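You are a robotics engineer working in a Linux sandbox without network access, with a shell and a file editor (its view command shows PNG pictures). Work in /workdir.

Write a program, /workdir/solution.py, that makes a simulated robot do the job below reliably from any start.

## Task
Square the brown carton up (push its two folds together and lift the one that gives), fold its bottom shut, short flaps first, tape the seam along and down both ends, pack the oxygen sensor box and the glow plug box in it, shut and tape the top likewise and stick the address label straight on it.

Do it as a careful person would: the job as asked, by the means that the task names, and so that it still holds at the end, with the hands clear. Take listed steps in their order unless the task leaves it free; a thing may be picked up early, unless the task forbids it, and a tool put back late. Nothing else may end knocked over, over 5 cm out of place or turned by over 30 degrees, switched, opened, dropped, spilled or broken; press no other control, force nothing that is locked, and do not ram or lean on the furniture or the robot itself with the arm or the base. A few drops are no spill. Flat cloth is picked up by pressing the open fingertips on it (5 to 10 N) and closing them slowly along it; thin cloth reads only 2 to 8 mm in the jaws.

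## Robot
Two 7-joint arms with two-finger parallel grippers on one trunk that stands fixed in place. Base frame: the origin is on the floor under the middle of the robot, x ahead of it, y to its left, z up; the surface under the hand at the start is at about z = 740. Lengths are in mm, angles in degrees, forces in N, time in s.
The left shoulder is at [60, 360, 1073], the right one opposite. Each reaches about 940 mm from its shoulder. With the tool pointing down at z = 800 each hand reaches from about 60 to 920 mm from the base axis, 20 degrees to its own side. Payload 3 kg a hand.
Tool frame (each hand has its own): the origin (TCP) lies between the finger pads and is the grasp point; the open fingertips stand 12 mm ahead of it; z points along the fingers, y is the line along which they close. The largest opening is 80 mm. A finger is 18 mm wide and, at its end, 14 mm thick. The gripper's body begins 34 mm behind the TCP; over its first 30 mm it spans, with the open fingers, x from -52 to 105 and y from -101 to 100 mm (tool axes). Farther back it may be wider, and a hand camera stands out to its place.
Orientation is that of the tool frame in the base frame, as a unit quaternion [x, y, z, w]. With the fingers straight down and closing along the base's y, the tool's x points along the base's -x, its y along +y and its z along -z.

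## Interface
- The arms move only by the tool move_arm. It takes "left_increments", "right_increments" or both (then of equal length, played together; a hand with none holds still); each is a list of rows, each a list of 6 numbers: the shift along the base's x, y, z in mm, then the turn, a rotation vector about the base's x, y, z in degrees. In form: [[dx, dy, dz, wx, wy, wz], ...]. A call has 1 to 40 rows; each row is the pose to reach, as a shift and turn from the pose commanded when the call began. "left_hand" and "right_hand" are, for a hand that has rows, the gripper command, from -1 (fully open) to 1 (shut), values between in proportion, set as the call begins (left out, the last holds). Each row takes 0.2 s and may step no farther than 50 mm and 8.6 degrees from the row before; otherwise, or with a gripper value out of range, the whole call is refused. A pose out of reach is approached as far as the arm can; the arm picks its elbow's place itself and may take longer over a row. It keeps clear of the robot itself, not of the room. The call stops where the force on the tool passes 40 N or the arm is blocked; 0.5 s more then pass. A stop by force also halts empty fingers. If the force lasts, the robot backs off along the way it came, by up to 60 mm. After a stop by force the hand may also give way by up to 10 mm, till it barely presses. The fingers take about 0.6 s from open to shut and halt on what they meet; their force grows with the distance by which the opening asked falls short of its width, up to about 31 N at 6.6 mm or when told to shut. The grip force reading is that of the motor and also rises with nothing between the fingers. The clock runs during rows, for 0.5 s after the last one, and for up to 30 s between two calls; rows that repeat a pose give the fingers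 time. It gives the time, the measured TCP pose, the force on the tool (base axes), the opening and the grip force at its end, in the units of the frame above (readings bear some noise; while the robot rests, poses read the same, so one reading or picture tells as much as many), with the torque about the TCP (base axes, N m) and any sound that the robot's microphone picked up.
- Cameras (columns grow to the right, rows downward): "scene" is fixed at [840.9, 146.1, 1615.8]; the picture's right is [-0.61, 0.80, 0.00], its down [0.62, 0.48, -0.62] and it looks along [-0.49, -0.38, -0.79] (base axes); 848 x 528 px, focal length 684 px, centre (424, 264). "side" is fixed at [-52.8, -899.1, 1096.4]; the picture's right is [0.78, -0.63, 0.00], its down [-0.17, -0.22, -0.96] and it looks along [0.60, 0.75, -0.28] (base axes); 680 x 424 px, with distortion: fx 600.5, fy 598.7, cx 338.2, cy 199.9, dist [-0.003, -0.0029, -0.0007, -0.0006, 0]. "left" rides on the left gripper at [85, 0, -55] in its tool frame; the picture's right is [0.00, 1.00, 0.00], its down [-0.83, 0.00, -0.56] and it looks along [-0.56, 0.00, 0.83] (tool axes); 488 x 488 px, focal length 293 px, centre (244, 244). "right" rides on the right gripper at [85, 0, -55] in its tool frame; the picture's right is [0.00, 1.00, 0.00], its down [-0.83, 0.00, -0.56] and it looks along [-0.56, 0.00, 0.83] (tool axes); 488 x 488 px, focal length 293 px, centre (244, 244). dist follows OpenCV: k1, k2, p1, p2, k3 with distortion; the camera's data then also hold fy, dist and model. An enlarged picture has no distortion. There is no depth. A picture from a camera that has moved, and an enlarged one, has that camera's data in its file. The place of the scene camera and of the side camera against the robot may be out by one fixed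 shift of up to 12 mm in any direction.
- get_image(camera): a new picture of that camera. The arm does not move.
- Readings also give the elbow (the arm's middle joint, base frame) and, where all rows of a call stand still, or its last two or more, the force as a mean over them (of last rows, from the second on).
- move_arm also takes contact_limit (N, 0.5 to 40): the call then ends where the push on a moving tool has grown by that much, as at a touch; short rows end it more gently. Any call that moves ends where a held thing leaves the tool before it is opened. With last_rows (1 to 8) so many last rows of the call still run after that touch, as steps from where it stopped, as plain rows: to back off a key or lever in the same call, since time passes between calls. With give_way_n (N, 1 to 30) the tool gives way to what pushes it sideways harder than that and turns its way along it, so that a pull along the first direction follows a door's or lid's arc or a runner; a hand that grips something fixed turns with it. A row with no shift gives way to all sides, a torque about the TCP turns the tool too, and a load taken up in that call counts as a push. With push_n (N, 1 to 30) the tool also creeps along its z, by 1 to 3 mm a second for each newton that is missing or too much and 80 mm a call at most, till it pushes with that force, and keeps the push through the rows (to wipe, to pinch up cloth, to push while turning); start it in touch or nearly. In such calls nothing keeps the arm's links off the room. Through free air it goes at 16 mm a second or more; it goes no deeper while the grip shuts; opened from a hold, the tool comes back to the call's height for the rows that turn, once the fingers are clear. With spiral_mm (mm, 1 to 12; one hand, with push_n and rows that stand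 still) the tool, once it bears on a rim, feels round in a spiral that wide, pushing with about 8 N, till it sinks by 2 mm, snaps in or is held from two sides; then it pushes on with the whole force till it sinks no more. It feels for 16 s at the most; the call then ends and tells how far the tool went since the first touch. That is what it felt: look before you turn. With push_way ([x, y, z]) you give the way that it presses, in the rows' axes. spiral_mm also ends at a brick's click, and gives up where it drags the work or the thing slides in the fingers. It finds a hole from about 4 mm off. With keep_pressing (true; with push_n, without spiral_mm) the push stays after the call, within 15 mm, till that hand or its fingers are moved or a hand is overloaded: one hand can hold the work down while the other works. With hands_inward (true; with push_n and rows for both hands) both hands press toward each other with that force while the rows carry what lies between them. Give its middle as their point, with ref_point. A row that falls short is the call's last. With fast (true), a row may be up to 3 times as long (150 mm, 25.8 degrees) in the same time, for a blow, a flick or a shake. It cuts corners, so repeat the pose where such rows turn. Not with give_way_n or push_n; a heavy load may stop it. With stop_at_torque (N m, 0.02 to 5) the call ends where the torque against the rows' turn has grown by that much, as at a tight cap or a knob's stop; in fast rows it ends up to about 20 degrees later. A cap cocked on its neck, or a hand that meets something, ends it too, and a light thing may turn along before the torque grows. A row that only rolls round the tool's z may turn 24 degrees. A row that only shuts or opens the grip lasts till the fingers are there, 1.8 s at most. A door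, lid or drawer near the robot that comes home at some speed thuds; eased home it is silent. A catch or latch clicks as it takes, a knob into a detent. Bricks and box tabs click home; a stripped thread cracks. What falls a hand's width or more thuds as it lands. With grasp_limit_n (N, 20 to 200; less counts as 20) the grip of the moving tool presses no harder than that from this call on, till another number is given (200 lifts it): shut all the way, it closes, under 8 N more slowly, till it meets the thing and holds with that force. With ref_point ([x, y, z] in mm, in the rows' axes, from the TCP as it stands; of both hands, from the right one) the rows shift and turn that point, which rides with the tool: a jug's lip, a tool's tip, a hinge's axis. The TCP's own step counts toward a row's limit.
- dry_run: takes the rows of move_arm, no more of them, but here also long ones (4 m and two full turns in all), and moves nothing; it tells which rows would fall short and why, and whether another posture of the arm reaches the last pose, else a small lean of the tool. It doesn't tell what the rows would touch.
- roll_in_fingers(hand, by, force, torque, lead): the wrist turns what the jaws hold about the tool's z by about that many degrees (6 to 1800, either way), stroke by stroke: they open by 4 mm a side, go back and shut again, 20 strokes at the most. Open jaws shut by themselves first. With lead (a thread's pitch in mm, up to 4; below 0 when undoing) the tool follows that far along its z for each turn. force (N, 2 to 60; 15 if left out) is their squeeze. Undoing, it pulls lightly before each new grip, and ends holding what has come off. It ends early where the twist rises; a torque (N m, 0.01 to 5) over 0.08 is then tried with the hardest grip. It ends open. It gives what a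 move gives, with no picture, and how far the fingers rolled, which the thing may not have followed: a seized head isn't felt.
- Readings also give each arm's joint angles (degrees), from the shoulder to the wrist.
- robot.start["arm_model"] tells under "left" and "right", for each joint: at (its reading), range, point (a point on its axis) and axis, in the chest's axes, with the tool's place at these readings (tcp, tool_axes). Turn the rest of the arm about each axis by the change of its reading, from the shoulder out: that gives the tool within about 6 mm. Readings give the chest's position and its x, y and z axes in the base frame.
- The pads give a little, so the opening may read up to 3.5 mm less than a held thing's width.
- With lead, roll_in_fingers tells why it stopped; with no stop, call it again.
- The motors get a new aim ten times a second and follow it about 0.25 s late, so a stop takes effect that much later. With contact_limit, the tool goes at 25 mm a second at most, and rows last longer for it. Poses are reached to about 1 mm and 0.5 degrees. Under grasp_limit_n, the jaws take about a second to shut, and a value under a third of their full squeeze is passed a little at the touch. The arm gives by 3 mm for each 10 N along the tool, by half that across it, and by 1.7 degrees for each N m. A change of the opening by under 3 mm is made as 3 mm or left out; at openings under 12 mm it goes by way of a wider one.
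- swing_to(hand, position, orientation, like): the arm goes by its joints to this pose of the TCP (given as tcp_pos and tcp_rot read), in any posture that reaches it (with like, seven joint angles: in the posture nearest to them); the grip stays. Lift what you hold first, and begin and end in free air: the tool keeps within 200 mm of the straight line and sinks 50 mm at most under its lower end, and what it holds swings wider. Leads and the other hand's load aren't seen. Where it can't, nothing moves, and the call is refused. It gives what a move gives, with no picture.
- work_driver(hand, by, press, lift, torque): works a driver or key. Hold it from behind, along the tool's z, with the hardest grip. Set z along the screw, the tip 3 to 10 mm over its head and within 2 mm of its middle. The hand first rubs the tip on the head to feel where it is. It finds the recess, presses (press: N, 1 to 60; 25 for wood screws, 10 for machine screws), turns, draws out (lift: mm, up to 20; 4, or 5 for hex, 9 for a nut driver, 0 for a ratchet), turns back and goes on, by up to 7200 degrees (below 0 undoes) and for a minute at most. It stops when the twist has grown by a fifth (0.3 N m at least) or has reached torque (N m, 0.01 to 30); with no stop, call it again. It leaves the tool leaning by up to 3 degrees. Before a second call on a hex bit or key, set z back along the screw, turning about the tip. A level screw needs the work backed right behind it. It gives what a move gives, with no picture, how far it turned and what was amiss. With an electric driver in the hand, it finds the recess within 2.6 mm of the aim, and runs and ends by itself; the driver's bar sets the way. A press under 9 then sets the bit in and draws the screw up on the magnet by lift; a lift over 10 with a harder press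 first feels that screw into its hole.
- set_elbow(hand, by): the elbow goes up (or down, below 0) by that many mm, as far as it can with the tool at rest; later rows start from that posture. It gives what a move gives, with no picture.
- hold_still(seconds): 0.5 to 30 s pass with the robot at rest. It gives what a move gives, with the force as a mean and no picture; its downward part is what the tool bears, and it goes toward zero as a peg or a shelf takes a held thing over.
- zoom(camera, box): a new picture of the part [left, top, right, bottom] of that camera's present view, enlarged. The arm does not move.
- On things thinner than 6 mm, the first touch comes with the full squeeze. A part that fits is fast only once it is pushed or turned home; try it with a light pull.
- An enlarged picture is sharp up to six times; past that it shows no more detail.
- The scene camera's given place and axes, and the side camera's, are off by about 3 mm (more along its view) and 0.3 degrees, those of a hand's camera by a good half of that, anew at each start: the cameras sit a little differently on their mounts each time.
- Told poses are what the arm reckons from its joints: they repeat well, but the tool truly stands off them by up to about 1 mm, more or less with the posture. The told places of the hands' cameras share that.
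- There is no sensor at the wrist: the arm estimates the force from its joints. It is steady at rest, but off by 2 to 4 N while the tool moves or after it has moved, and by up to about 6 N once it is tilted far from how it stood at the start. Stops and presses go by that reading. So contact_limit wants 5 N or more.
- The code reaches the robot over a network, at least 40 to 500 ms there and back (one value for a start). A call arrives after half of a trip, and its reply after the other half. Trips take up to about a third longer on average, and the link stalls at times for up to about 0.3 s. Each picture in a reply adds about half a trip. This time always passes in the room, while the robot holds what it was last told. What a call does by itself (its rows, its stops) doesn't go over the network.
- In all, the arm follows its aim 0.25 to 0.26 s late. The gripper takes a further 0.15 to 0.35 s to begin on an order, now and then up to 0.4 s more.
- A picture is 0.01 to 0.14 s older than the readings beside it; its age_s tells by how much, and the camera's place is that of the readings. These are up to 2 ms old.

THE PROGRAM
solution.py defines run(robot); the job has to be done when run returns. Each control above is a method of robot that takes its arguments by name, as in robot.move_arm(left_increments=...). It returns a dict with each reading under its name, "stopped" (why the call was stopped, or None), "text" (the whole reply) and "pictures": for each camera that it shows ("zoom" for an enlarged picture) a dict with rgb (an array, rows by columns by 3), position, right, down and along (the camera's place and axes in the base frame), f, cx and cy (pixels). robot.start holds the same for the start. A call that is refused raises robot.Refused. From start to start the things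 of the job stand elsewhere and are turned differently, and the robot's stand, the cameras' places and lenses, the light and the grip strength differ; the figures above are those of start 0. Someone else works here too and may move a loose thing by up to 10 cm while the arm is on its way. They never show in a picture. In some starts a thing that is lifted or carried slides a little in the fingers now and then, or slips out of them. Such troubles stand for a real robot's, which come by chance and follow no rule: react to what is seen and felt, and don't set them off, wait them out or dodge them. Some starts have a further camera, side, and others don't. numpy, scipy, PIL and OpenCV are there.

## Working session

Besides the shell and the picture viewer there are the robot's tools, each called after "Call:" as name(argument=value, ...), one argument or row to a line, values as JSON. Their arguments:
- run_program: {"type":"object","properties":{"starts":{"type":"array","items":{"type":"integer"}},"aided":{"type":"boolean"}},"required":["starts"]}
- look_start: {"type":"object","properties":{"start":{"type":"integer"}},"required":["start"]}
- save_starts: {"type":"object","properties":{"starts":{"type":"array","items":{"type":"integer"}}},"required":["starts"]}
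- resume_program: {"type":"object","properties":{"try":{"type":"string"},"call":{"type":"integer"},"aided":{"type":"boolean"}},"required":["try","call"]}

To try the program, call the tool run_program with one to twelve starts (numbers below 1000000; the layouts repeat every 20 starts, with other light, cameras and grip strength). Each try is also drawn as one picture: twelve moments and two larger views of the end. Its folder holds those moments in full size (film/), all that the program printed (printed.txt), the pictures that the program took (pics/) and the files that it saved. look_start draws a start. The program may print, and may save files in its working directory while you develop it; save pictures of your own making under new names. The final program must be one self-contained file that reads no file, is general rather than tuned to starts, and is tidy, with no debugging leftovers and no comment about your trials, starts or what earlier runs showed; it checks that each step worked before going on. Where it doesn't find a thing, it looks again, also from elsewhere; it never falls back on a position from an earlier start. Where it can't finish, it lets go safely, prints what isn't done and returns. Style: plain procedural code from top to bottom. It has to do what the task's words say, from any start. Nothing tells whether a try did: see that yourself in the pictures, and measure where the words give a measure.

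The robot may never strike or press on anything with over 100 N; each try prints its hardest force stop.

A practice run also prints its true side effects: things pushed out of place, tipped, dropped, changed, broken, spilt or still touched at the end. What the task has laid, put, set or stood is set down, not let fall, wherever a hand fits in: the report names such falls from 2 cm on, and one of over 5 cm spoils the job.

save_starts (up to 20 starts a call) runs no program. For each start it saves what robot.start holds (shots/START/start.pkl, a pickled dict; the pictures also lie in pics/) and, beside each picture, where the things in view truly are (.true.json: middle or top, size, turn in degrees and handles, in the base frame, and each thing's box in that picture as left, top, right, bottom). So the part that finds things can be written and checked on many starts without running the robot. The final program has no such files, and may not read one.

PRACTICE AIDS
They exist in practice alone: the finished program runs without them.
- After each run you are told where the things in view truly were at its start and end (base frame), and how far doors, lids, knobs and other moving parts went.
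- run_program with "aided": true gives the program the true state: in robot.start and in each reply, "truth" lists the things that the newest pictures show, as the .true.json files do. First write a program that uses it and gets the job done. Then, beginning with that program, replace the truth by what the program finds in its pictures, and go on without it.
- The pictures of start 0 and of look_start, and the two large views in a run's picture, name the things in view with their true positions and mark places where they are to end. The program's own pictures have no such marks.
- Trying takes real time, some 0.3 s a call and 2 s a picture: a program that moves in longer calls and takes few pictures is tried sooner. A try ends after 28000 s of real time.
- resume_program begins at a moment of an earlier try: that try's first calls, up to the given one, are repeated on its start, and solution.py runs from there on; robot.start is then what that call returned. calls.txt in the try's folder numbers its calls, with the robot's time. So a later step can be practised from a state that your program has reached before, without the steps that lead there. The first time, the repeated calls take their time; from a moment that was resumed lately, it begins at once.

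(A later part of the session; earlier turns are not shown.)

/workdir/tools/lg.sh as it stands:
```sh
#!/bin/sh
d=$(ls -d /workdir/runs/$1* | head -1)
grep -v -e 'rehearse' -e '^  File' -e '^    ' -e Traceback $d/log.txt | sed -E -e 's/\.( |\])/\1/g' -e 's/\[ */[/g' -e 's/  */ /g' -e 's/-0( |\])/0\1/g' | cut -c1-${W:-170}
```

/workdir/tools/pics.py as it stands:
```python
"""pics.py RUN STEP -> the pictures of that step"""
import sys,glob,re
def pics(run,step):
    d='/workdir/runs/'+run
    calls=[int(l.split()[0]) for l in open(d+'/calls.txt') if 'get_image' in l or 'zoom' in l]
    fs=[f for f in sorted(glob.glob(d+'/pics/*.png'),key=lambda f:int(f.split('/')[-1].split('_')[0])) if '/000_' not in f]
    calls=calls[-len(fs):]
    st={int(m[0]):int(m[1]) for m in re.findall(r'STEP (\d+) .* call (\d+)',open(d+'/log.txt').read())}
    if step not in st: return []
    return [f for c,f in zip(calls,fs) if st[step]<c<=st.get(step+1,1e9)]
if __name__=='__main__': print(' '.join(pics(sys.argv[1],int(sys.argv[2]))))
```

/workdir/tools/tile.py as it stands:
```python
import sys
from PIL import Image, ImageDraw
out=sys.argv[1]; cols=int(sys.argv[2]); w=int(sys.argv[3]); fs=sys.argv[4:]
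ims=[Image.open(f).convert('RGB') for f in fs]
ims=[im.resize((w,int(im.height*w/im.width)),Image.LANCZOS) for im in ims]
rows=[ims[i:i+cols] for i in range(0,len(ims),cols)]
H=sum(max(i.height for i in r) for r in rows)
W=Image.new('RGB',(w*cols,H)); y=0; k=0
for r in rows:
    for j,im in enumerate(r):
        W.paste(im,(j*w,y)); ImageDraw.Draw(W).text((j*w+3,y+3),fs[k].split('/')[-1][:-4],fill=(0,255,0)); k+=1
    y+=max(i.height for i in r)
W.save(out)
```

View /workdir/out/t.png

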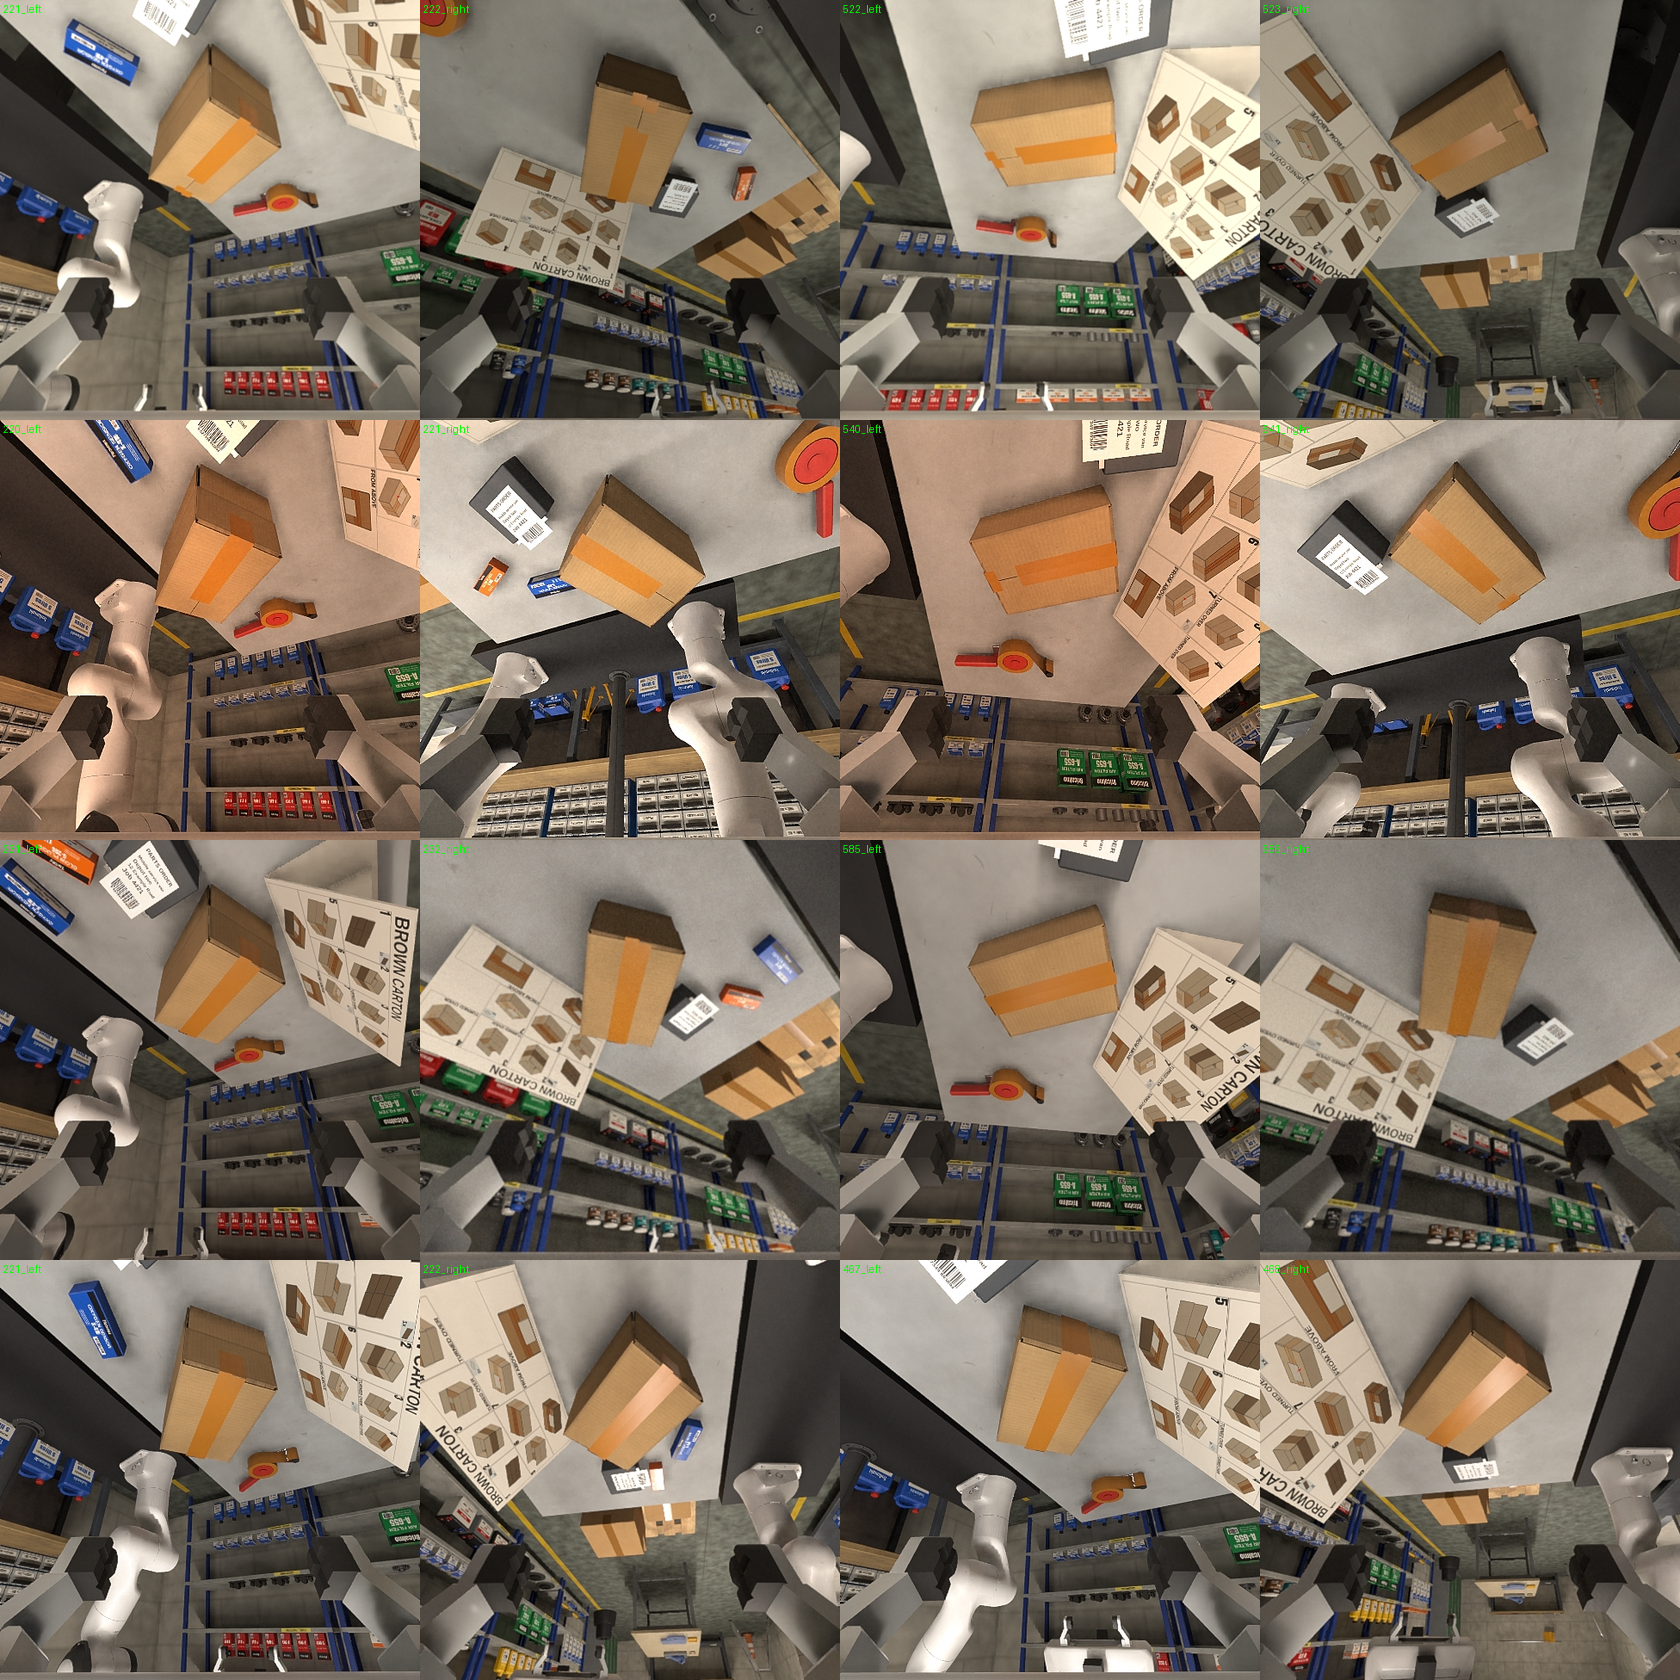

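```bash
cd /workdir; python3 tools/tile.py out/t.png 4 420 $(python3 tools/pics.py 097_start6 14 | cut -d' ' -f5-10) runs/097_start6/film/09* runs/097_start6/film/11* $(python3 tools/pics.py 097_start9 6 | cut -d' ' -f6-11) runs/097_start9/film/08* runs/097_start9/film/11*; W=200 tools/lg.sh 097_start9 | awk '/STEP 6/,0' | grep -A26 '#175' | cut -c1-160
```

```text
 #175 move_ L[476 -34 1051] F[-2 1 1] o14 R[284 -268 1169] F[-1 2 -3] o22.0 [-0.4 -0.1 -0.1] | [412 -63 876] -141.0 t90 lbf=97 rbf=97
note direct room -9
 #176 swing L[476 -34 1052] F[-1 0 1] o14 R[483 -514 1205] F[0 0 -2] o22.0 [-0.1 0.2 -0.1] 
 #177 swing L[476 -35 1052] F[-1 0 1] o14 R[472 -564 1000] F[-1 -1 -4] o22.0 [-0.1 0 0 ] 
 #178 move_ L[476 -34 1052] F[-1 0 1] o14 R[472 -562 1001] F[0 0 -4] o22.0 [-0.2 0.1 0 ] 
 #179 move_ L[476 -34 1052] F[-2 1 1] o14 R[472 -563 940] F[0 -2 1] o0.0 ['heard: thud', 'stopped in row 4 (right hand): the held thing left the tool; the comma
note trouble: stopped in row 4 (right hand): the held thing left the tool; the commanded pose is now the measured one
 #180 move_ L[476 -34 1052] F[-1 1 1] o80 R[472 -563 940] F[0 -2 1] o0.0 [0.3 -0.3 0 ] 
 #181 move_ L[476 -34 1052] F[-1 1 1] o80 R[472 -563 940] F[0 -2 1] o80.0 
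 #182 move_ L[476 -34 1122] F[0 1 0] o80 R[472 -563 940] F[0 -2 1] o80.0 
 #183 move_ L[476 -34 1121] F[-1 3 1] o80 R[464 -565 1069] F[1 1 2] o80.0 
 #184 swing L[609 122 1280] F[-2 1 2] o80 R[464 -565 1070] F[1 -2 2] o80.0 
 #185 swing L[609 122 1280] F[-3 2 2] o80 R[427 -329 1332] F[0 -2 0] o80.0 
 #186 move_ L[609 122 1280] F[-3 2 2] o80 R[428 -330 1332] F[0 -2 1] o80.0 
 fit [465.7 -132.1 39.2 82.3 85.8 80.9 77.5 1.8] q0.90 1.2s
 carton bottom up [465.7 -132.1 39.2] [82.3 85.8 80.9 77.5 1.8] true front [412.0, -63.0, 876.0] yaw -141.0 tilt 90 mid [467 -130.5 876 ] lbf=97 rbf=97
 #189 swing L[609 122 1280] F[-2 1 2] o80 R[472 -564 1001] F[1 0 2] o80.0 
 #190 move_ L[609 122 1280] F[-2 1 2] o80 R[472 -562 1001] F[1 0 2] o80.0 
 #191 move_ L[609 122 1280] F[-2 1 2] o80 R[472 -562 1001] F[1 0 2] o80.0 
 #192 move_ L[609 122 1280] F[-2 1 2] o80 R[472 -562 1001] F[1 0 2] o80.0 
 gun None [452.0, -595.0, 767.0] 66.0
 #194 move_ L[609 122 1280] F[-2 1 2] o80 R[472 -562 1001] F[1 0 2] o80.0 
 #195 swing L[400 20 1220] F[-1 2 2] o80 R[472 -562 1000] F[-1 -2 1] o80.0 
 #196 swing L[400 20 1220] F[-3 1 1] o80 R[400 -460 1221] F[0 -1 1] o80.0 
 #197 move_ L[400 20 1220] F[-2 1 1] o80 R[401 -460 1219] F[-2 1 2] o80.0 
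 #200 swing L[540 20 1220] F[-2 2 2] o80 R[400 -461 1219] F[0 1 2] o80.0 
 #201 swing L[540 20 1220] F[-2 1 2] o80 R[540 -460 1220] F[0 -2 2] o80.0 
```

View /workdir/out/t.png

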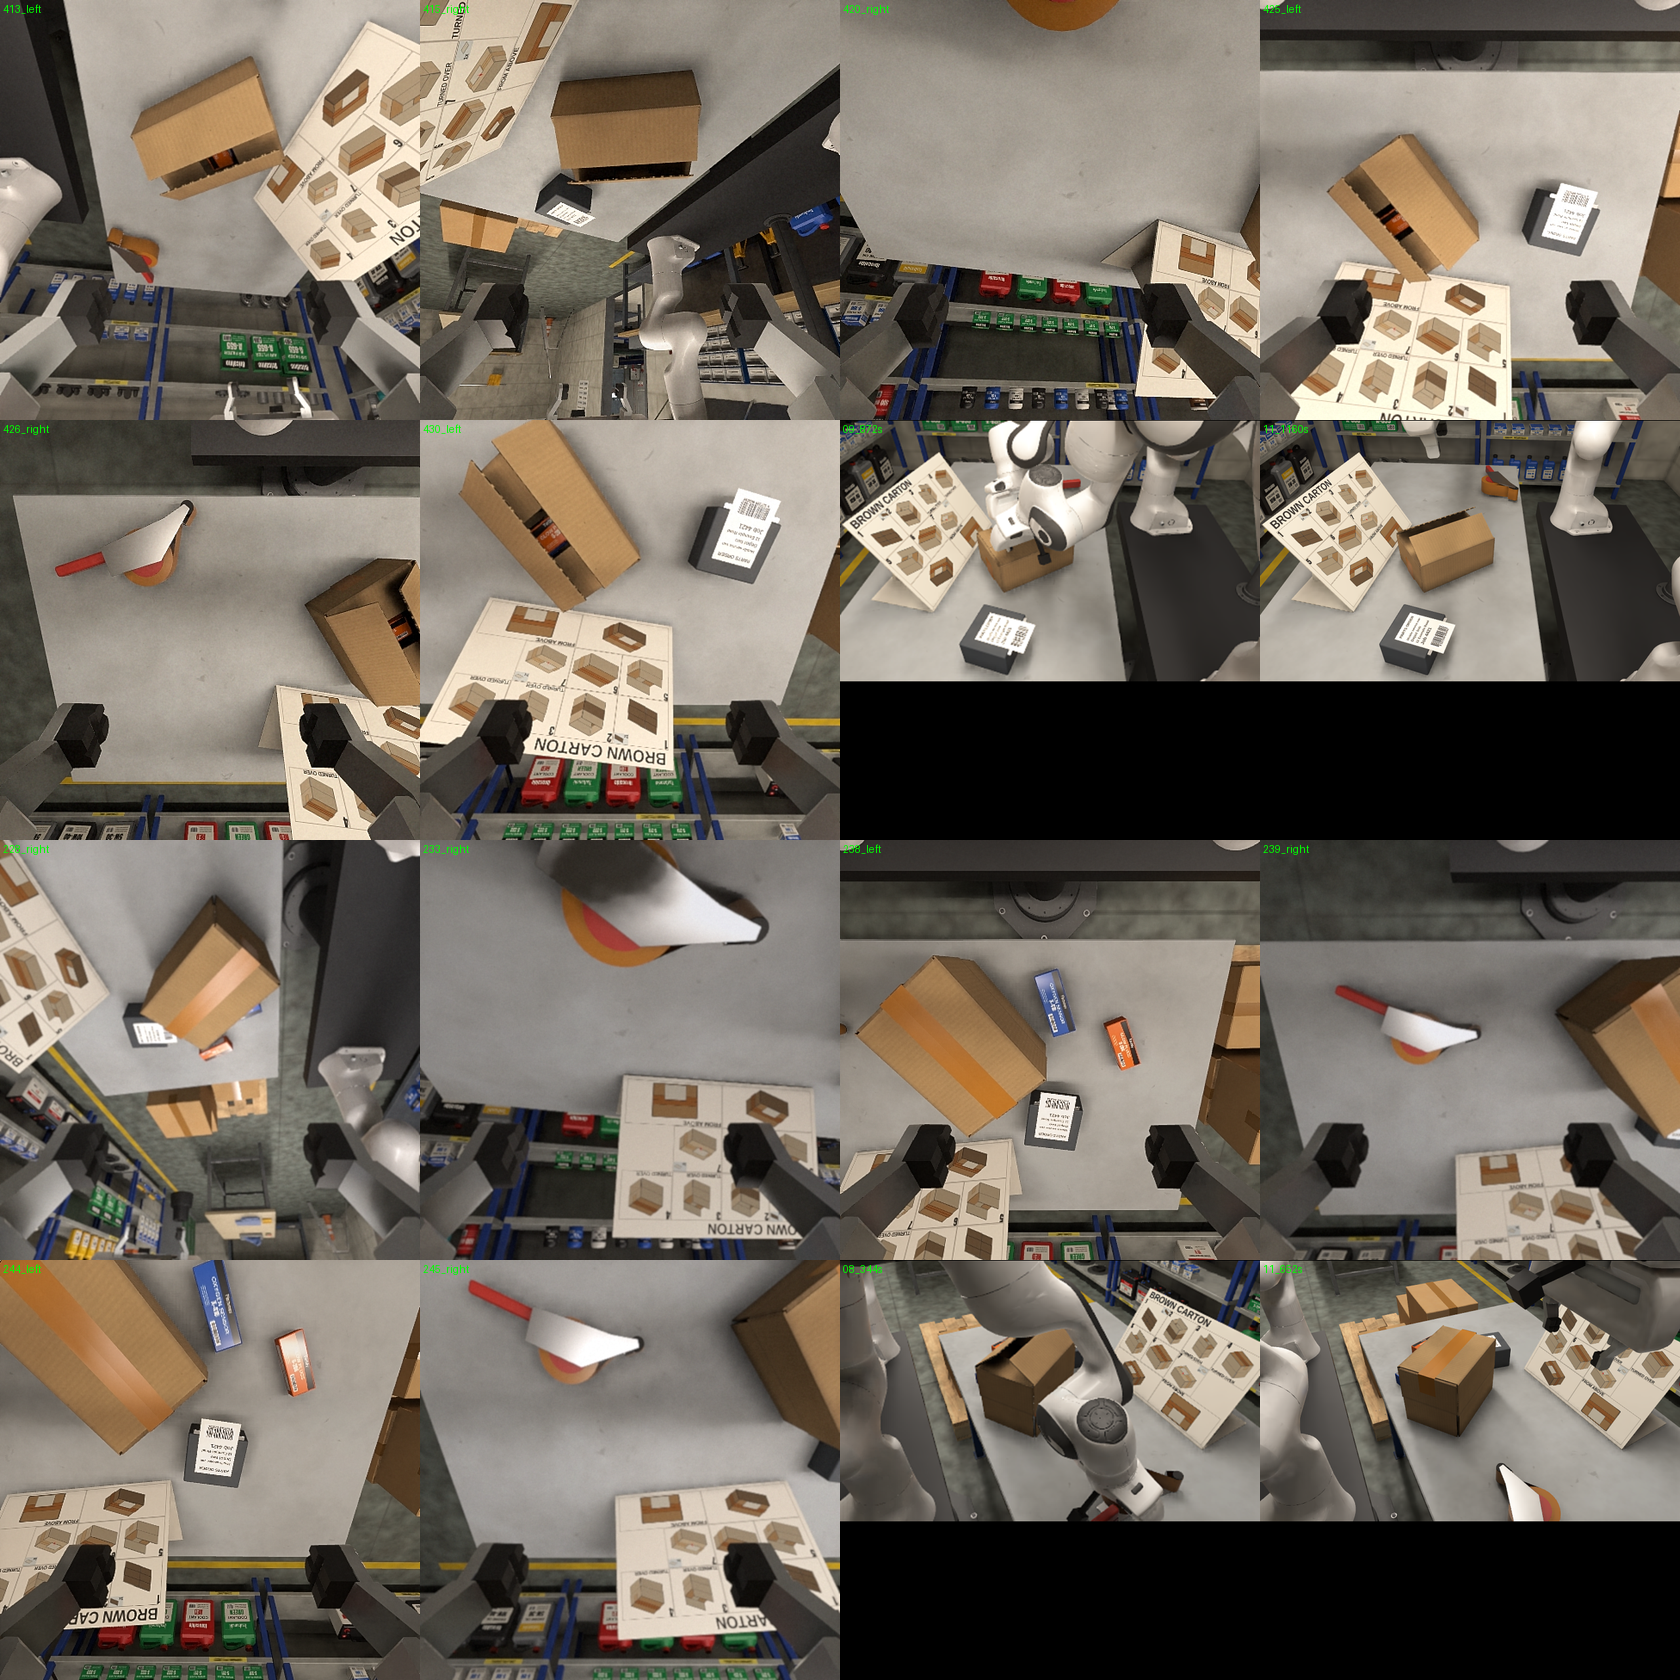

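```bash
cd /workdir
W=200 tools/lg.sh 097_start7 | grep -B3 'short flap did not' | cut -c1-190; W=200 tools/lg.sh 097_start10 | grep -B3 'short flap did not' | cut -c1-190; W=200 tools/lg.sh 097_start7 | grep -B3 'drew back' | cut -c1-190; grep -h '^ carton' runs/097_start*/log.txt | grep -E 'upright|bottom up' | sed -E 's/true front.*mid \[[^]]*\]//; s/\[ */[/g; s/  */ /g' | grep -E '\] \[[0-9]{2,3}\.' | awk '{print}' | sed -E 's/carton (upright|bottom up) \[[^]]*\]//' | cut -c1-100 | head -70
```

```text
 #355 move_ L[462 16 1234] F[0 -2 -1] o80 R[686 -321 1282] F[0 -1 -4] o80.0 
 fit [510.7 -256.4 48.8 11.3 46.6 -10.8 -9.4 -1.4] q0.96 1.6s
 carton upright [510.7 -256.4 48.8] [11.3 46.6 -10.8 -9.4 -1.4] true front [443.0, -203.0, 792.0] yaw 49.0 tilt 90 mid [510 -258 792] btf=-11 ftf=-12 lbf=93 ltf=104 lw=88 rbf=93 rtf=104
note trouble: a short flap did not stay down
--
 #408 move_ L[451 -9 1235] F[0 -2 -1] o80 R[677 -347 1286] F[1 -2 -3] o79.8 
 fit [498.6 -282.3 54.4 14.7 47.1 -10.1 -11.1 -1.5] q0.96 1.3s
 carton upright [498.6 -282.3 54.4] [14.7 47.1 -10.1 -11.1 -1.5] true front [427.0, -235.0, 792.0] yaw 55.0 tilt 90 mid [499 -283.5 792 ] btf=-12 ftf=-12 lbf=93 ltf=106 lw=88 rbf=93 rtf=106
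note trouble: a short flap did not stay down
 #418 move_ L[500 32 1234] F[-1 1 0] o80 R[404 -363 1283] F[0 1 0] o79.9 
 fit [549.3 -240.9 54.6 49.9 53.7 -11.4 -10.7 0.2] q0.95 1.5s
 carton upright [549.3 -240.9 54.6] [49.9 53.7 -11.4 -10.7 0.2] true front [474.0, -193.0, 792.0] yaw 55.0 tilt 90 mid [545.5 -242.5 792 ] btf=-12 ftf=-12 lbf=93 ltf=106 rbf=93 rtf=106
note trouble: a short flap did not stay down
 #359 move_ L[462 16 1234] F[0 -2 -1] o80 R[686 -321 1282] F[0 -1 -3] o80.0 
 #360 move_ L[460 28 1302] F[1 -1 0] o80 R[686 -321 1282] F[0 -1 -3] o80.0 
 #361 move_ L[460 28 1302] F[0 0 -1] o80 R[686 -320 1284] F[0 -2 -3] o80.0 ['right hand out of reach, approached as far as the arm can: row 1 (row 1: the arm is stretched; short by 13.0 mm a
note the right hand drew back only in part: a pose was out of reach
--
 #412 move_ L[451 -9 1236] F[0 -2 -1] o80 R[677 -348 1286] F[1 -2 -3] o79.8 
 #413 move_ L[449 3 1304] F[-1 -1 -1] o80 R[677 -348 1286] F[0 -2 -3] o79.8 
 #414 move_ L[449 2 1303] F[-1 -2 0] o80 R[678 -348 1294] F[2 -2 -2] o79.8 ['right hand out of reach, approached as far as the arm can: row 1 (row 1: the arm is stretched; short by 7.0 mm an
note the right hand drew back only in part: a pose was out of reach
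  [91.5 91.8 -11.1 -8.7 0.4] bbf=-11 fbf=-11 lbf=97 rbf=98
  [41.8 59.8 -6.5 -5.5 1.2] bbf=-6 fbf=-6 lbf=97 rbf=98
  [88.6 90.8 56.4 55.5 2.6] bbf=53 fbf=52 lbf=97 lw=88 rbf=98
  [105.7 84.4 85.4 75.2 3.5] lbf=97 lw=88 rbf=98
  [91.4 85.8 83.3 61. 3.6] lbf=97 lw=88 rbf=98
  [92.8 106.5 -11. -11.5 -1.6] btf=-12 ftf=-12 lbf=93 ltf=98 lw=88 rbf=93 rtf=97
  [95.4 93.7 -8.2 -6.6 -1.8] btf=-8 ftf=-8 lbf=93 ltf=98 lw=88 rbf=93 rtf=97
  [100.5 103.1 -12. -10.5 -1.2] btf=-12 ftf=-12 lbf=93 ltf=98 lw=88 rbf=93 rtf=97
  [99.4 106. -11.7 -10.5 -1.9] btf=-12 ftf=-12 lbf=93 ltf=104 lw=88 rbf=93 rtf=104
  [93.3 84. -7.8 -7. -1.8] btf=-8 ftf=-8 lbf=93 ltf=104 lw=88 rbf=93 rtf=104
  [95.1 102.2 -11.6 -10.9 -1.7] btf=-12 ftf=-12 lbf=93 ltf=104 lw=88 rbf=93 rtf=104
  [101.7 100.8 -11.9 -10.8 -1.6] btf=-12 ftf=-12 lbf=93 ltf=106 lw=88 rbf=93 rtf=106
  [96.5 101.9 -5.2 -4.7 -1.6] btf=-6 ftf=-7 lbf=93 ltf=105 lw=88 rbf=93 rtf=105
  [95.7 100.5 55.4 51.9 -1.4] btf=53 ftf=53 lbf=93 ltf=105 lw=88 rbf=93 rtf=105
  [92.5 89.5 -12. -9.3 -0.3] bbf=-11 fbf=-11 lbf=97 rbf=97
  [103.5 86.9 -6.8 -4.2 -0. ] bbf=-6 fbf=-6 lbf=97 rbf=97
  [104.2 96.1 50.9 53.4 0.1] bbf=53 fbf=51 lbf=97 rbf=97
  [103.9 95.9 84. 81. 0.3] ftf=2 lbf=97 rbf=97
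  [89.6 78.8 81.5 81.2 1. ] lbf=97 rbf=97
  [98.5 99.2 -11.4 -10.4 -1.6] btf=-11 ftf=-11 lbf=94 ltf=97 rbf=94 rtf=96
  [37.6 52.2 -8.6 -7.1 -2.6] btf=-7 ftf=-9 lbf=93 ltf=96 rbf=93 rtf=96
  [103. 99.3 -11.9 -10.5 0.4] btf=-12 ftf=-12 lbf=93 ltf=96 rbf=93 rtf=96
  [96.4 95.6 -12.1 -10.3 0.5] btf=-12 ftf=-12 lbf=93 ltf=104 rbf=93 rtf=104
  [41.9 63.3 -8.6 -6.8 0.1] btf=-8 ftf=-9 lbf=93 ltf=104 rbf=93 rtf=104
  [96.1 108.1 -11.6 -10.7 0.6] btf=-12 ftf=-12 lbf=93 ltf=104 rbf=93 rtf=104
  [49.9 53.7 -11.4 -10.7 0.2] btf=-12 ftf=-12 lbf=93 ltf=106 rbf=93 rtf=106
  [60.9 43.4 -11.6 -10.7 0.5] btf=-12 ftf=-12 lbf=93 ltf=106 rbf=93 rtf=106
  [99.1 88.4 -9.2 -6.7 0.5] btf=-8 ftf=-9 lbf=93 ltf=105 rbf=92 rtf=105
  [65.3 46.1 -11.6 -10.9 0. ] btf=-12 ftf=-12 lbf=93 ltf=105 rbf=92 rtf=105
  [102.5 98.2 -11.7 -10.3 0.2] btf=-12 ftf=-12 lbf=93 ltf=106 rbf=92 rtf=106
  [93.2 90.2 -13.7 -10.1 0.3] bbf=-11 fbf=-11 lbf=97 rbf=97
  [48.1 47.6 -4.7 -5.2 0.4] bbf=-6 fbf=-6 lbf=97 rbf=97
  [87.5 95.1 52.3 54.7 1.3] bbf=52 fbf=53 lbf=97 rbf=97
  [86.6 83.3 79.9 83.2 1.3] ftf=2 lbf=98 rbf=97
  [93.5 101.7 84.5 94.7 1.9] lbf=98 rbf=97
  [96.9 97.8 -10.6 -11. 0.6] btf=-11 ftf=-12 lbf=95 ltf=97 rbf=94 rtf=97
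  [95.5 90.9 -4.9 -6.5 0.2] btf=-7 ftf=-6 lbf=94 ltf=97 rbf=94 rtf=97
  [91.2 96. 53.9 54.6 1.1] btf=53 ftf=53 lbf=93 ltf=97 rbf=93 rtf=97
  [93.8 93.1 54.5 55. 1.4] btf=53 ftf=53 lbf=93 ltf=97 rbf=93 rtf=97
  [84.7 92.9 -7.5 -10.7 -0.2] bbf=-11 fbf=-11 lbf=96 rbf=97
  [94.8 114.2 -5.6 -5.1 -0. ] bbf=-6 fbf=-6 lbf=96 rbf=97
  [101.1 89.2 53.5 56. 0.7] bbf=53 fbf=52 lbf=96 rbf=97
  [98.7 108.2 84.1 84.8 0.4] btf=2 lbf=96 rbf=97
  [86.7 94.2 102.7 86.6 -0.2] btf=2 lbf=96 rbf=97
  [99.5 99.4 -9.9 -11. -0.5] btf=-12 ftf=-11 lbf=94 ltf=97 rbf=94 rtf=97
  [103.7 84.5 -6.8 -7. -0.4] btf=-8 ftf=-8 lbf=93 ltf=97 rbf=94 rtf=96
  [99.8 99. -10.6 -11. -0.5] btf=-12 ftf=-12 lbf=93 ltf=97 rbf=93 rtf=96
  [98.2 101.1 -10.6 -10.7 -0.7] btf=-12 ftf=-12 lbf=92 ltf=104 rbf=93 rtf=104
  [99.7 96.1 -10.1 -7.1 -0.7] btf=-8 ftf=-11 lbf=92 ltf=104 rbf=93 rtf=104
  [96.2 99.5 -6.7 -6.8 -0.8] btf=-8 ftf=-8 lbf=92 ltf=104 rbf=93 rtf=104
  [93. 104.8 -10.4 -11.1 -0.4] btf=-12 ftf=-11 lbf=92 ltf=104 rbf=93 rtf=104
  [93. 107.3 -10.1 -11.3 -0.5] btf=-12 ftf=-11 lbf=92 ltf=106 rbf=93 rtf=106
  [99.6 93.6 -5.2 -6. -0.1] btf=-7 ftf=-6 lbf=92 ltf=106 rbf=93 rtf=106
  [92.4 90.8 55.5 56.3 -0.4] btf=53 ftf=53 lbf=92 ltf=106 rbf=93 rtf=106
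  [91.9 92.7 -9.7 -12.7 -0.4] bbf=-12 fbf=-11 lbf=98 rbf=98
  [89.4 87.2 -5.4 -5.4 1.4] bbf=-6 fbf=-7 lbf=98 rbf=98
  [87.1 96.8 52.6 52.8 1.5] bbf=53 fbf=52 lbf=98 rbf=98
  [89.3 89.8 92.6 84.2 1.4] ftf=2 lbf=98 rbf=98
  [94.6 91. 81.7 81.2 1. ] lbf=98 rbf=98
  [93.7 94.2 -6.6 -11.8 0.9] btf=-12 ftf=-8 lbf=95 ltf=98 rbf=95 rtf=97
  [90.3 89.2 -6.5 -6.4 0.7] btf=-7 ftf=-6 lbf=94 ltf=98 rbf=95 rtf=97
  [84.8 95.5 55.7 54.4 0.5] btf=53 ftf=53 lbf=94 ltf=98 rbf=94 rtf=97
  [95. 95.5 54.8 54.3 0.7] btf=53 ftf=53 lbf=94 ltf=98 rbf=94 rtf=97
  [84.4 97.3 55. 54.2 0.9] btf=53 ftf=53 lbf=94 ltf=98 rbf=94 rtf=97
  [94.9 89.4 54.7 54.1 0.4] btf=53 ftf=53 lbf=94 ltf=98 rbf=94 rtf=97
  [84.2 98.2 55.5 54.6 0.7] btf=53 ftf=53 lbf=94 ltf=98 rbf=94 rtf=97
  [91.4 94.2 -13.2 -10.4 -0.8] bbf=-12 fbf=-11 lbf=98 lw=88 rbf=98
  [105.5 86.4 -4.9 -5.8 1.1] bbf=-7 fbf=-5 ftf=2 lbf=97 rbf=97
  [105.9 86.3 54.2 55. 3. ] bbf=52 fbf=52 lbf=97 rbf=97
  [101.4 83.6 87.1 86.4 3.3] ftf=2 lbf=97 lw=88 rbf=97
```

```bash
cd /workdir && awk '/STEP 11/,/STEP 12/' runs/097_start8/log.txt | sed -E -e 's/\.( |\])/\1/g' -e 's/\[ */[/g' -e 's/  */ /g' | cut -c1-130 | grep -v -e 'swing' | head -75; grep -A8 '^ edge' runs/097_start8/log.txt | head -7
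```

```text
STEP 11 pack the glow plug box call 264 t 658.1
 rehearse n64 best 0.2
 rehearse n1 best 0.1
 #267 move_ L[412 216 1235] F[0 2 -2] o80 R[411 -328 1234] F[1 3 -0] o80.1 
 fit [460.8 -54.7 56 3.1 1.5 -11.3 -10.7 -0.4] q0.93 1.5s
 carton upright [460.8 -54.7 56 ] [3.1 1.5 -11.3 -10.7 -0.4] true front [389.0, -5.0, 792.0] yaw 55.0 tilt 90 mid [461 -53.5 792 ]
 rehearse n2 best 7.2
 rehearse n1 best 7.2
 #271 move_ L[404 281 1001] F[-0 0 2] o80 R[411 -328 1234] F[1 1 -0] o80.1 
 #272 move_ L[404 281 1001] F[-0 0 2] o80 R[411 -328 1234] F[1 1 -0] o80.1 
 #273 move_ L[404 281 1001] F[-0 0 2] o80 R[411 -328 1234] F[1 1 -0] o80.1 
 fit [406 256.4 89.4] q0.99 0.1s
 #275 move_ L[406 278 841] F[0 -0 0] o80 R[411 -328 1234] F[1 0 1] o80.1 
 fit [405.6 256.3 89.4] q0.99 0.1s
 #277 move_ L[406 278 780] F[-2 1 3] o80 R[411 -328 1234] F[2 2 1] o80.1 ['stopped in row 8 (left hand): the force on the tool pas
note trouble: stopped in row 8 (left hand): the force on the tool passed its limit at 40 N (the readings are from after the stop);
 #278 move_ L[406 278 780] F[-1 -0 1] o80 R[411 -328 1234] F[1 2 1] o80.1 
 #279 move_ L[406 278 780] F[-1 -0 1] o80 R[411 -328 1234] F[1 2 1] o80.1 
 #280 move_ L[406 279 1010] F[1 2 -2] o80 R[411 -328 1234] F[2 1 1] o80.1 
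 #281 move_ L[406 279 1010] F[1 1 -1] o80 R[408 -340 1302] F[2 1 -1] o80.1 
 rehearse n64 best 0.2
 rehearse n1 best 0.1
 #284 move_ L[412 218 1235] F[-1 -1 -1] o80 R[411 -326 1234] F[0 -2 0] o80.1 
 fit [460.8 -54.7 55.9 3 1.3 -11.5 -10.9 -0.2] q0.93 1.4s
 carton upright [460.8 -54.7 55.9] [3 1.3 -11.5 -10.9 -0.2] true front [389.0, -5.0, 792.0] yaw 55.0 tilt 90 mid [461 -53.5 792 ] 
 rehearse n2 best 9.2
 rehearse n1 best 9.2
 #288 move_ L[406 279 1000] F[0 1 1] o80 R[411 -326 1234] F[-1 -0 -0] o80.1 
 #289 move_ L[406 279 1000] F[0 1 2] o80 R[411 -326 1234] F[-1 -0 -0] o80.1 
 #290 move_ L[406 279 1000] F[0 1 2] o80 R[411 -326 1234] F[-1 -0 -1] o80.1 
 fit [405.6 256.5 89.3] q0.99 0.1s
 #292 move_ L[405 279 841] F[-1 -1 -0] o80 R[411 -326 1234] F[-1 -1 -0] o80.1 
 fit [405.1 256.1 89.3] q0.99 0.1s
 #294 move_ L[405 279 779] F[0 2 -1] o80 R[412 -326 1234] F[-2 1 -0] o80.1 ['stopped in row 8 (left hand): the force on the tool p
note trouble: stopped in row 8 (left hand): the force on the tool passed its limit at 40 N (the readings are from after the stop);
 #295 move_ L[405 279 779] F[0 2 -1] o80 R[411 -326 1234] F[-2 1 -0] o80.1 
 #296 move_ L[405 279 779] F[0 2 -1] o80 R[411 -326 1234] F[-2 1 -0] o80.1 
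 #297 move_ L[405 279 1009] F[2 -2 -2] o80 R[412 -326 1234] F[-2 0 -0] o80.1 
 #298 move_ L[405 279 1009] F[1 -2 -1] o80 R[410 -338 1302] F[-0 0 -0] o80.1 
 rehearse n64 best 0.2
 rehearse n1 best 0.1
 #301 move_ L[412 217 1233] F[-1 1 -0] o80 R[412 -326 1234] F[1 0 -0] o80.1 
 fit [460.8 -55 55.8 2.8 1.6 -11 -10.9 -0.4] q0.93 1.3s
 carton upright [460.8 -55 55.8] [2.8 1.6 -11 -10.9 -0.4] true front [389.0, -5.0, 792.0] yaw 55.0 tilt 90 mid [461 -53.5 792 ] bt
 rehearse n2 best 9.4
 rehearse n1 best 9.4
 #305 move_ L[406 278 1002] F[-2 -1 0] o80 R[412 -326 1234] F[1 -1 -1] o80.1 
 #306 move_ L[406 278 1002] F[-2 -1 0] o80 R[412 -326 1234] F[1 -1 -1] o80.1 
 #307 move_ L[406 278 1002] F[-2 -1 0] o80 R[412 -326 1234] F[1 -1 -1] o80.1 
 fit [405.6 256.7 89.2] q0.99 0.1s
 #309 move_ L[406 279 842] F[-2 2 0] o80 R[411 -326 1234] F[0 -2 -1] o80.1 
 fit [405.2 256.2 89.4] q0.99 0.1s
 #311 move_ L[406 279 772] F[-1 2 1] o80 R[411 -326 1234] F[1 -1 -0] o80.1 
 #312 move_ L[406 279 772] F[-0 2 1] o44 R[412 -326 1234] F[1 -1 -1] o80.1 
 #313 move_ L[406 279 772] F[0 2 0] o44 R[412 -326 1234] F[1 -1 -1] o80.1 
 #314 move_ L[405 279 1002] F[-0 -0 -2] o44 R[412 -326 1234] F[2 -1 -0] o80.1 
 rehearse n2 best 0.3
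 rehearse n1 best 0.3
 #316 move_ L[484 -70 1045] F[1 -2 -1] o44 R[412 -326 1234] F[2 -2 0] o80.1 
 #317 move_ L[485 -71 825] F[-0 -1 -1] o44 R[412 -326 1234] F[2 -2 0] o80.1 
 #318 move_ L[484 -71 816] F[-0 -1 -1] o44 R[412 -326 1234] F[2 -1 0] o80.1 ["stopped in row 6 (left hand): the force on the tool 
 #319 move_ L[485 -71 816] F[-0 -1 0] o80 R[412 -326 1234] F[2 -1 0] o80.1 
 #320 move_ L[484 -71 1046] F[1 0 -0] o80 R[412 -326 1234] F[2 -2 0] o80.1 
STEP 12 fold the short top flaps call 321 t 771.4
 edge (np.int64(176), np.float64(0.0))
  tape gun [ 385.8 -567.3   33. ] true None None
  feeder [510.4 201.1   1.6] true None None
  leaflet [ 723.1 -156.5   -2.6] true [725.0, -158.0, 873.0] -93.0
  oxygen sensor box [303.9 108.8  67.1] true [307.0, 109.0, 760.0] -113.0
  glow plug box [403.4 259.1  88.8] true [407.0, 259.0, 757.0] 89.0
  fit [ 472.8 -160.1   82.1] q0.97 0.8s
```

```bash
cd /workdir && for s in 1 2 6 7 8 9 10 11; do echo "== $s"; awk '/STEP 0/,/STEP 2/' runs/097_start$s/log.txt | grep -e '^ carton' -e '^ place' -e 'q0.* 0\.[0-9]s$' -e '^  tape gun' | tail -n +1 | grep -v '^  fit' | sed -E 's/true front.*tilt [0-9]+//; s/\[ */[/g; s/  */ /g' | cut -c1-100; done; W=200 tools/lg.sh 097_start9 | sed -n '20,48p' | cut -c1-170
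```

```text
== 1
 tape gun [536.5 -638.7 -8.4] true None None
 carton lying [440.6 -227.4 93.6] [-0.2] mid [445. -311. 747.] lw=2
 place [480. -230. 90.] 7s
 carton lying [472.5 -231. 89.3] [-0.2] mid [471. -314. 747.] lw=2
 carton lying [469.4 -334.9 89.6] [93.6] mid [471. -329.5 828.5] lw=94
 carton lying [469.3 -335.3 89.7] [89.6] mid [471. -335. 828.5] 
== 2
 tape gun [405.5 -660.7 7.6] true None None
 carton lying [369. -217.2 99.1] [0.8] mid [383. -303. 747.] lw=2
 place [340. -230. 105.] 2s
 carton lying [343.1 -230.2 105.3] [0.5] mid [365.5 -313. 747. ] lw=2
 carton lying [367.3 -328. 104.8] [92.7] mid [367.5 -325.5 828.5] lw=94
 carton lying [367.5 -328.9 105.2] [90.1] mid [368.5 -329.5 828.5] 
== 6
 tape gun [466.7 -544.3 14.5] true [463.0, -541.0, 769.0] 14.0
 carton lying [399.3 -161.7 103.8] [1.5] mid [419.5 -246.5 747. ] lw=2
 place [360. -155. 97.5] 3s
 carton lying [363.3 -154.6 99.5] [2.1] mid [378. -241.5 747. ] lw=2
 carton lying [377.4 -252.1 98.7] [93.2] mid [378. -249. 828.5] lw=94
 carton lying [374.7 -255. 98.8] [90.9] mid [378.5 -254. 828.5] 
== 7
 tape gun [387.7 -684.3 10.2] true None None
 carton lying [371.1 -263.9 89.5] [0.3] mid [370. -350. 747.] lw=2
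 place [400. -255. 105.] 4s
 carton lying [394.3 -258.7 100.5] [0.7] mid [410. -343.5 747. ] lw=2
 carton lying [413.5 -357.4 99.9] [92.8] mid [413. -353.5 828.5] lw=94
 carton lying [413.8 -357.7 100. ] [90.8] mid [413.5 -357.5 828.5] 
== 8
 tape gun [385.8 -567.3 33. ] true None None
 carton lying [474.4 -161.7 82. ] [0.7] mid [463. -244. 747.] lw=2
 place [420. -80. 97.5] 4s
 carton lying [421.9 -83.5 97.8] [0.9] mid [433.5 -165.5 747. ] lw=2
 carton lying [433.6 -186.3 97.8] [93.7] mid [435. -179.5 828.5] lw=94
 carton lying [433.5 -186.8 97.8] [90.4] mid [436. -185. 828.5] 
== 9
 tape gun [508.4 -533.2 11.3] true [506.0, -531.0, 769.0] 11.0
 carton lying [402.3 -171.7 111.7] [1.8] mid [434. -250. 747.] lw=2
 place [480. -155. 67.5] 3s
 carton lying [471.5 -156.1 74.7] [1.8] mid [448.5 -237. 747. ] lw=2
 carton lying [445.4 -254.6 75.9] [94.5] mid [446. -247. 828.5] lw=95
 carton lying [444.8 -255.9 75.9] [90.3] mid [444. -253.5 828.5] 
== 10
 tape gun [536.5 -642.3 24.4] true [532.0, -642.0, 769.0] 24.0
 carton lying [448.1 -184.7 113.3] [1.2] mid [481. -264. 747.] lw=2
 place [440. -180. 90.] 5s
 carton lying [443.6 -180.5 100.1] [1.6] mid [458.5 -265.5 747. ] lw=2
 carton lying [462.1 -279.2 99.6] [92.6] mid [459. -274.5 828.5] lw=94
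 carton lying [462.6 -280.7 99.4] [90.5] mid [460. -278.5 828.5] lw=92
== 11
 tape gun [566.5 -480.6 25.2] true None None
 carton lying [526.7 -79. 105.4] [1.4] mid [550.5 -160.5 747. ] lw=2
 place [440. -80. 90.] 4s
 carton lying [450.2 -81.4 90. ] [1.2] mid [450.5 -166. 747. ] lw=2
 carton lying [444.9 -183.8 90.1] [93.1] mid [448. -177.5 828.5] lw=94
 carton lying [445.4 -183.9 90.1] [90.2] mid [448. -182. 828.5] 
 oxygen sensor box [405.5 31.8 17.7] true [407.0, 32.0, 760.0] 18.0
 glow plug box [496.7 182.7 22.3] true [496.0, 181.0, 757.0] 22.0
 fit [402.1 -172.8 111.7] q0.98 0.8s
STEP 1 square the carton call 10 t 10.3
 #11 swing L[397 -49 1229] F[-2 1 2] o80 R[541 -460 1218] F[-1 0 0] o80.0 
 #12 swing L[397 -49 1229] F[-1 1 3] o80 R[493 -355 1257] F[1 -1 1] o80.0 
 #13 move_ L[398 -49 1228] F[-3 2 3] o80 R[493 -355 1257] F[1 1 3] o80.0 
 fit [402.3 -171.7 111.7 1.8] q0.97 0.6s
 carton lying [402.3 -171.7 111.7] [1.8] true front [403.0, -171.0, 742.0] yaw -69.0 tilt 0 mid [434 -250 747] lw=2
 place [480 -155 67.5] 3s
 #16 swing L[391 -144 928] F[-2 1 4] o80 R[492 -355 1257] F[0 -1 5] o80.0 | [403 -171 742] -69.0 t0 lw=2
 #17 swing L[391 -144 929] F[-2 1 3] o80 R[476 -358 929] F[1 0 2] o80.0 gap34 
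 #18 move_ L[391 -144 930] F[-1 2 2] o80 R[476 -358 929] F[1 0 2] o80.0 gap35 
 #19 move_ L[391 -144 810] F[-3 2 3] o50 R[476 -357 809] F[-1 -1 2] o49.9 gap34 
 #20 move_ L[391 -144 769] F[-1 -1 3] o50 R[476 -357 768] F[2 0 2] o49.9 gap35 
 #21 move_ L[391 -144 765] F[-3 1 3] o50 R[477 -358 765] F[2 -3 4] o49.9 gap36 | [403 -171 744] -69.0 t1 lw=2
 #22 move_ L[391 -144 763] F[-3 1 6] o50 R[477 -357 766] F[0 -2 7] o49.9 gap35 | [403 -171 742] -68.0 t0 lw=2
 #23 move_ L[491 -128 763] F[-5 -1 6] o50 R[404 -340 766] F[1 -1 6] o49.9 | [471 -155 742] -105.0 t0 lw=2
 #24 move_ L[492 -126 929] F[-2 0 1] o50 R[402 -340 930] F[0 -1 1] o49.9 
note MOVED #25 red tape gun [506.0, -531.0, 769.0] 11.0 -> [504.0, -536.0, 769.0] 12.0 0
 #25 swing L[412 -31 1228] F[-1 1 -1] o50 R[403 -340 929] F[1 -3 1] o49.9 
 #26 swing L[412 -31 1228] F[-1 2 1] o50 R[427 -351 1257] F[0 -1 2] o49.9 
 #27 move_ L[412 -31 1228] F[-1 2 1] o50 R[427 -351 1256] F[1 -1 2] o49.9 
 #28 move_ L[411 -31 1228] F[-1 3 2] o80 R[427 -351 1256] F[1 -1 2] o80.0 
 fit [471.5 -156.1 74.7 1.8] q0.97 0.5s
 carton lying [471.5 -156.1 74.7] [1.8] true front [471.0, -155.0, 742.0] yaw -105.0 tilt 0 mid [448.5 -237 747 ] lw=2
 #31 swing L[507 -24 954] F[-1 1 3] o80 R[427 -351 1256] F[0 -1 2] o80.0 
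 #32 swing L[507 -25 954] F[-1 0 3] o80 R[391 -452 955] F[-2 -1 2] o80.0 
 #33 move_ L[507 -25 953] F[-2 1 2] o80 R[391 -452 953] F[2 0 2] o80.0 
```

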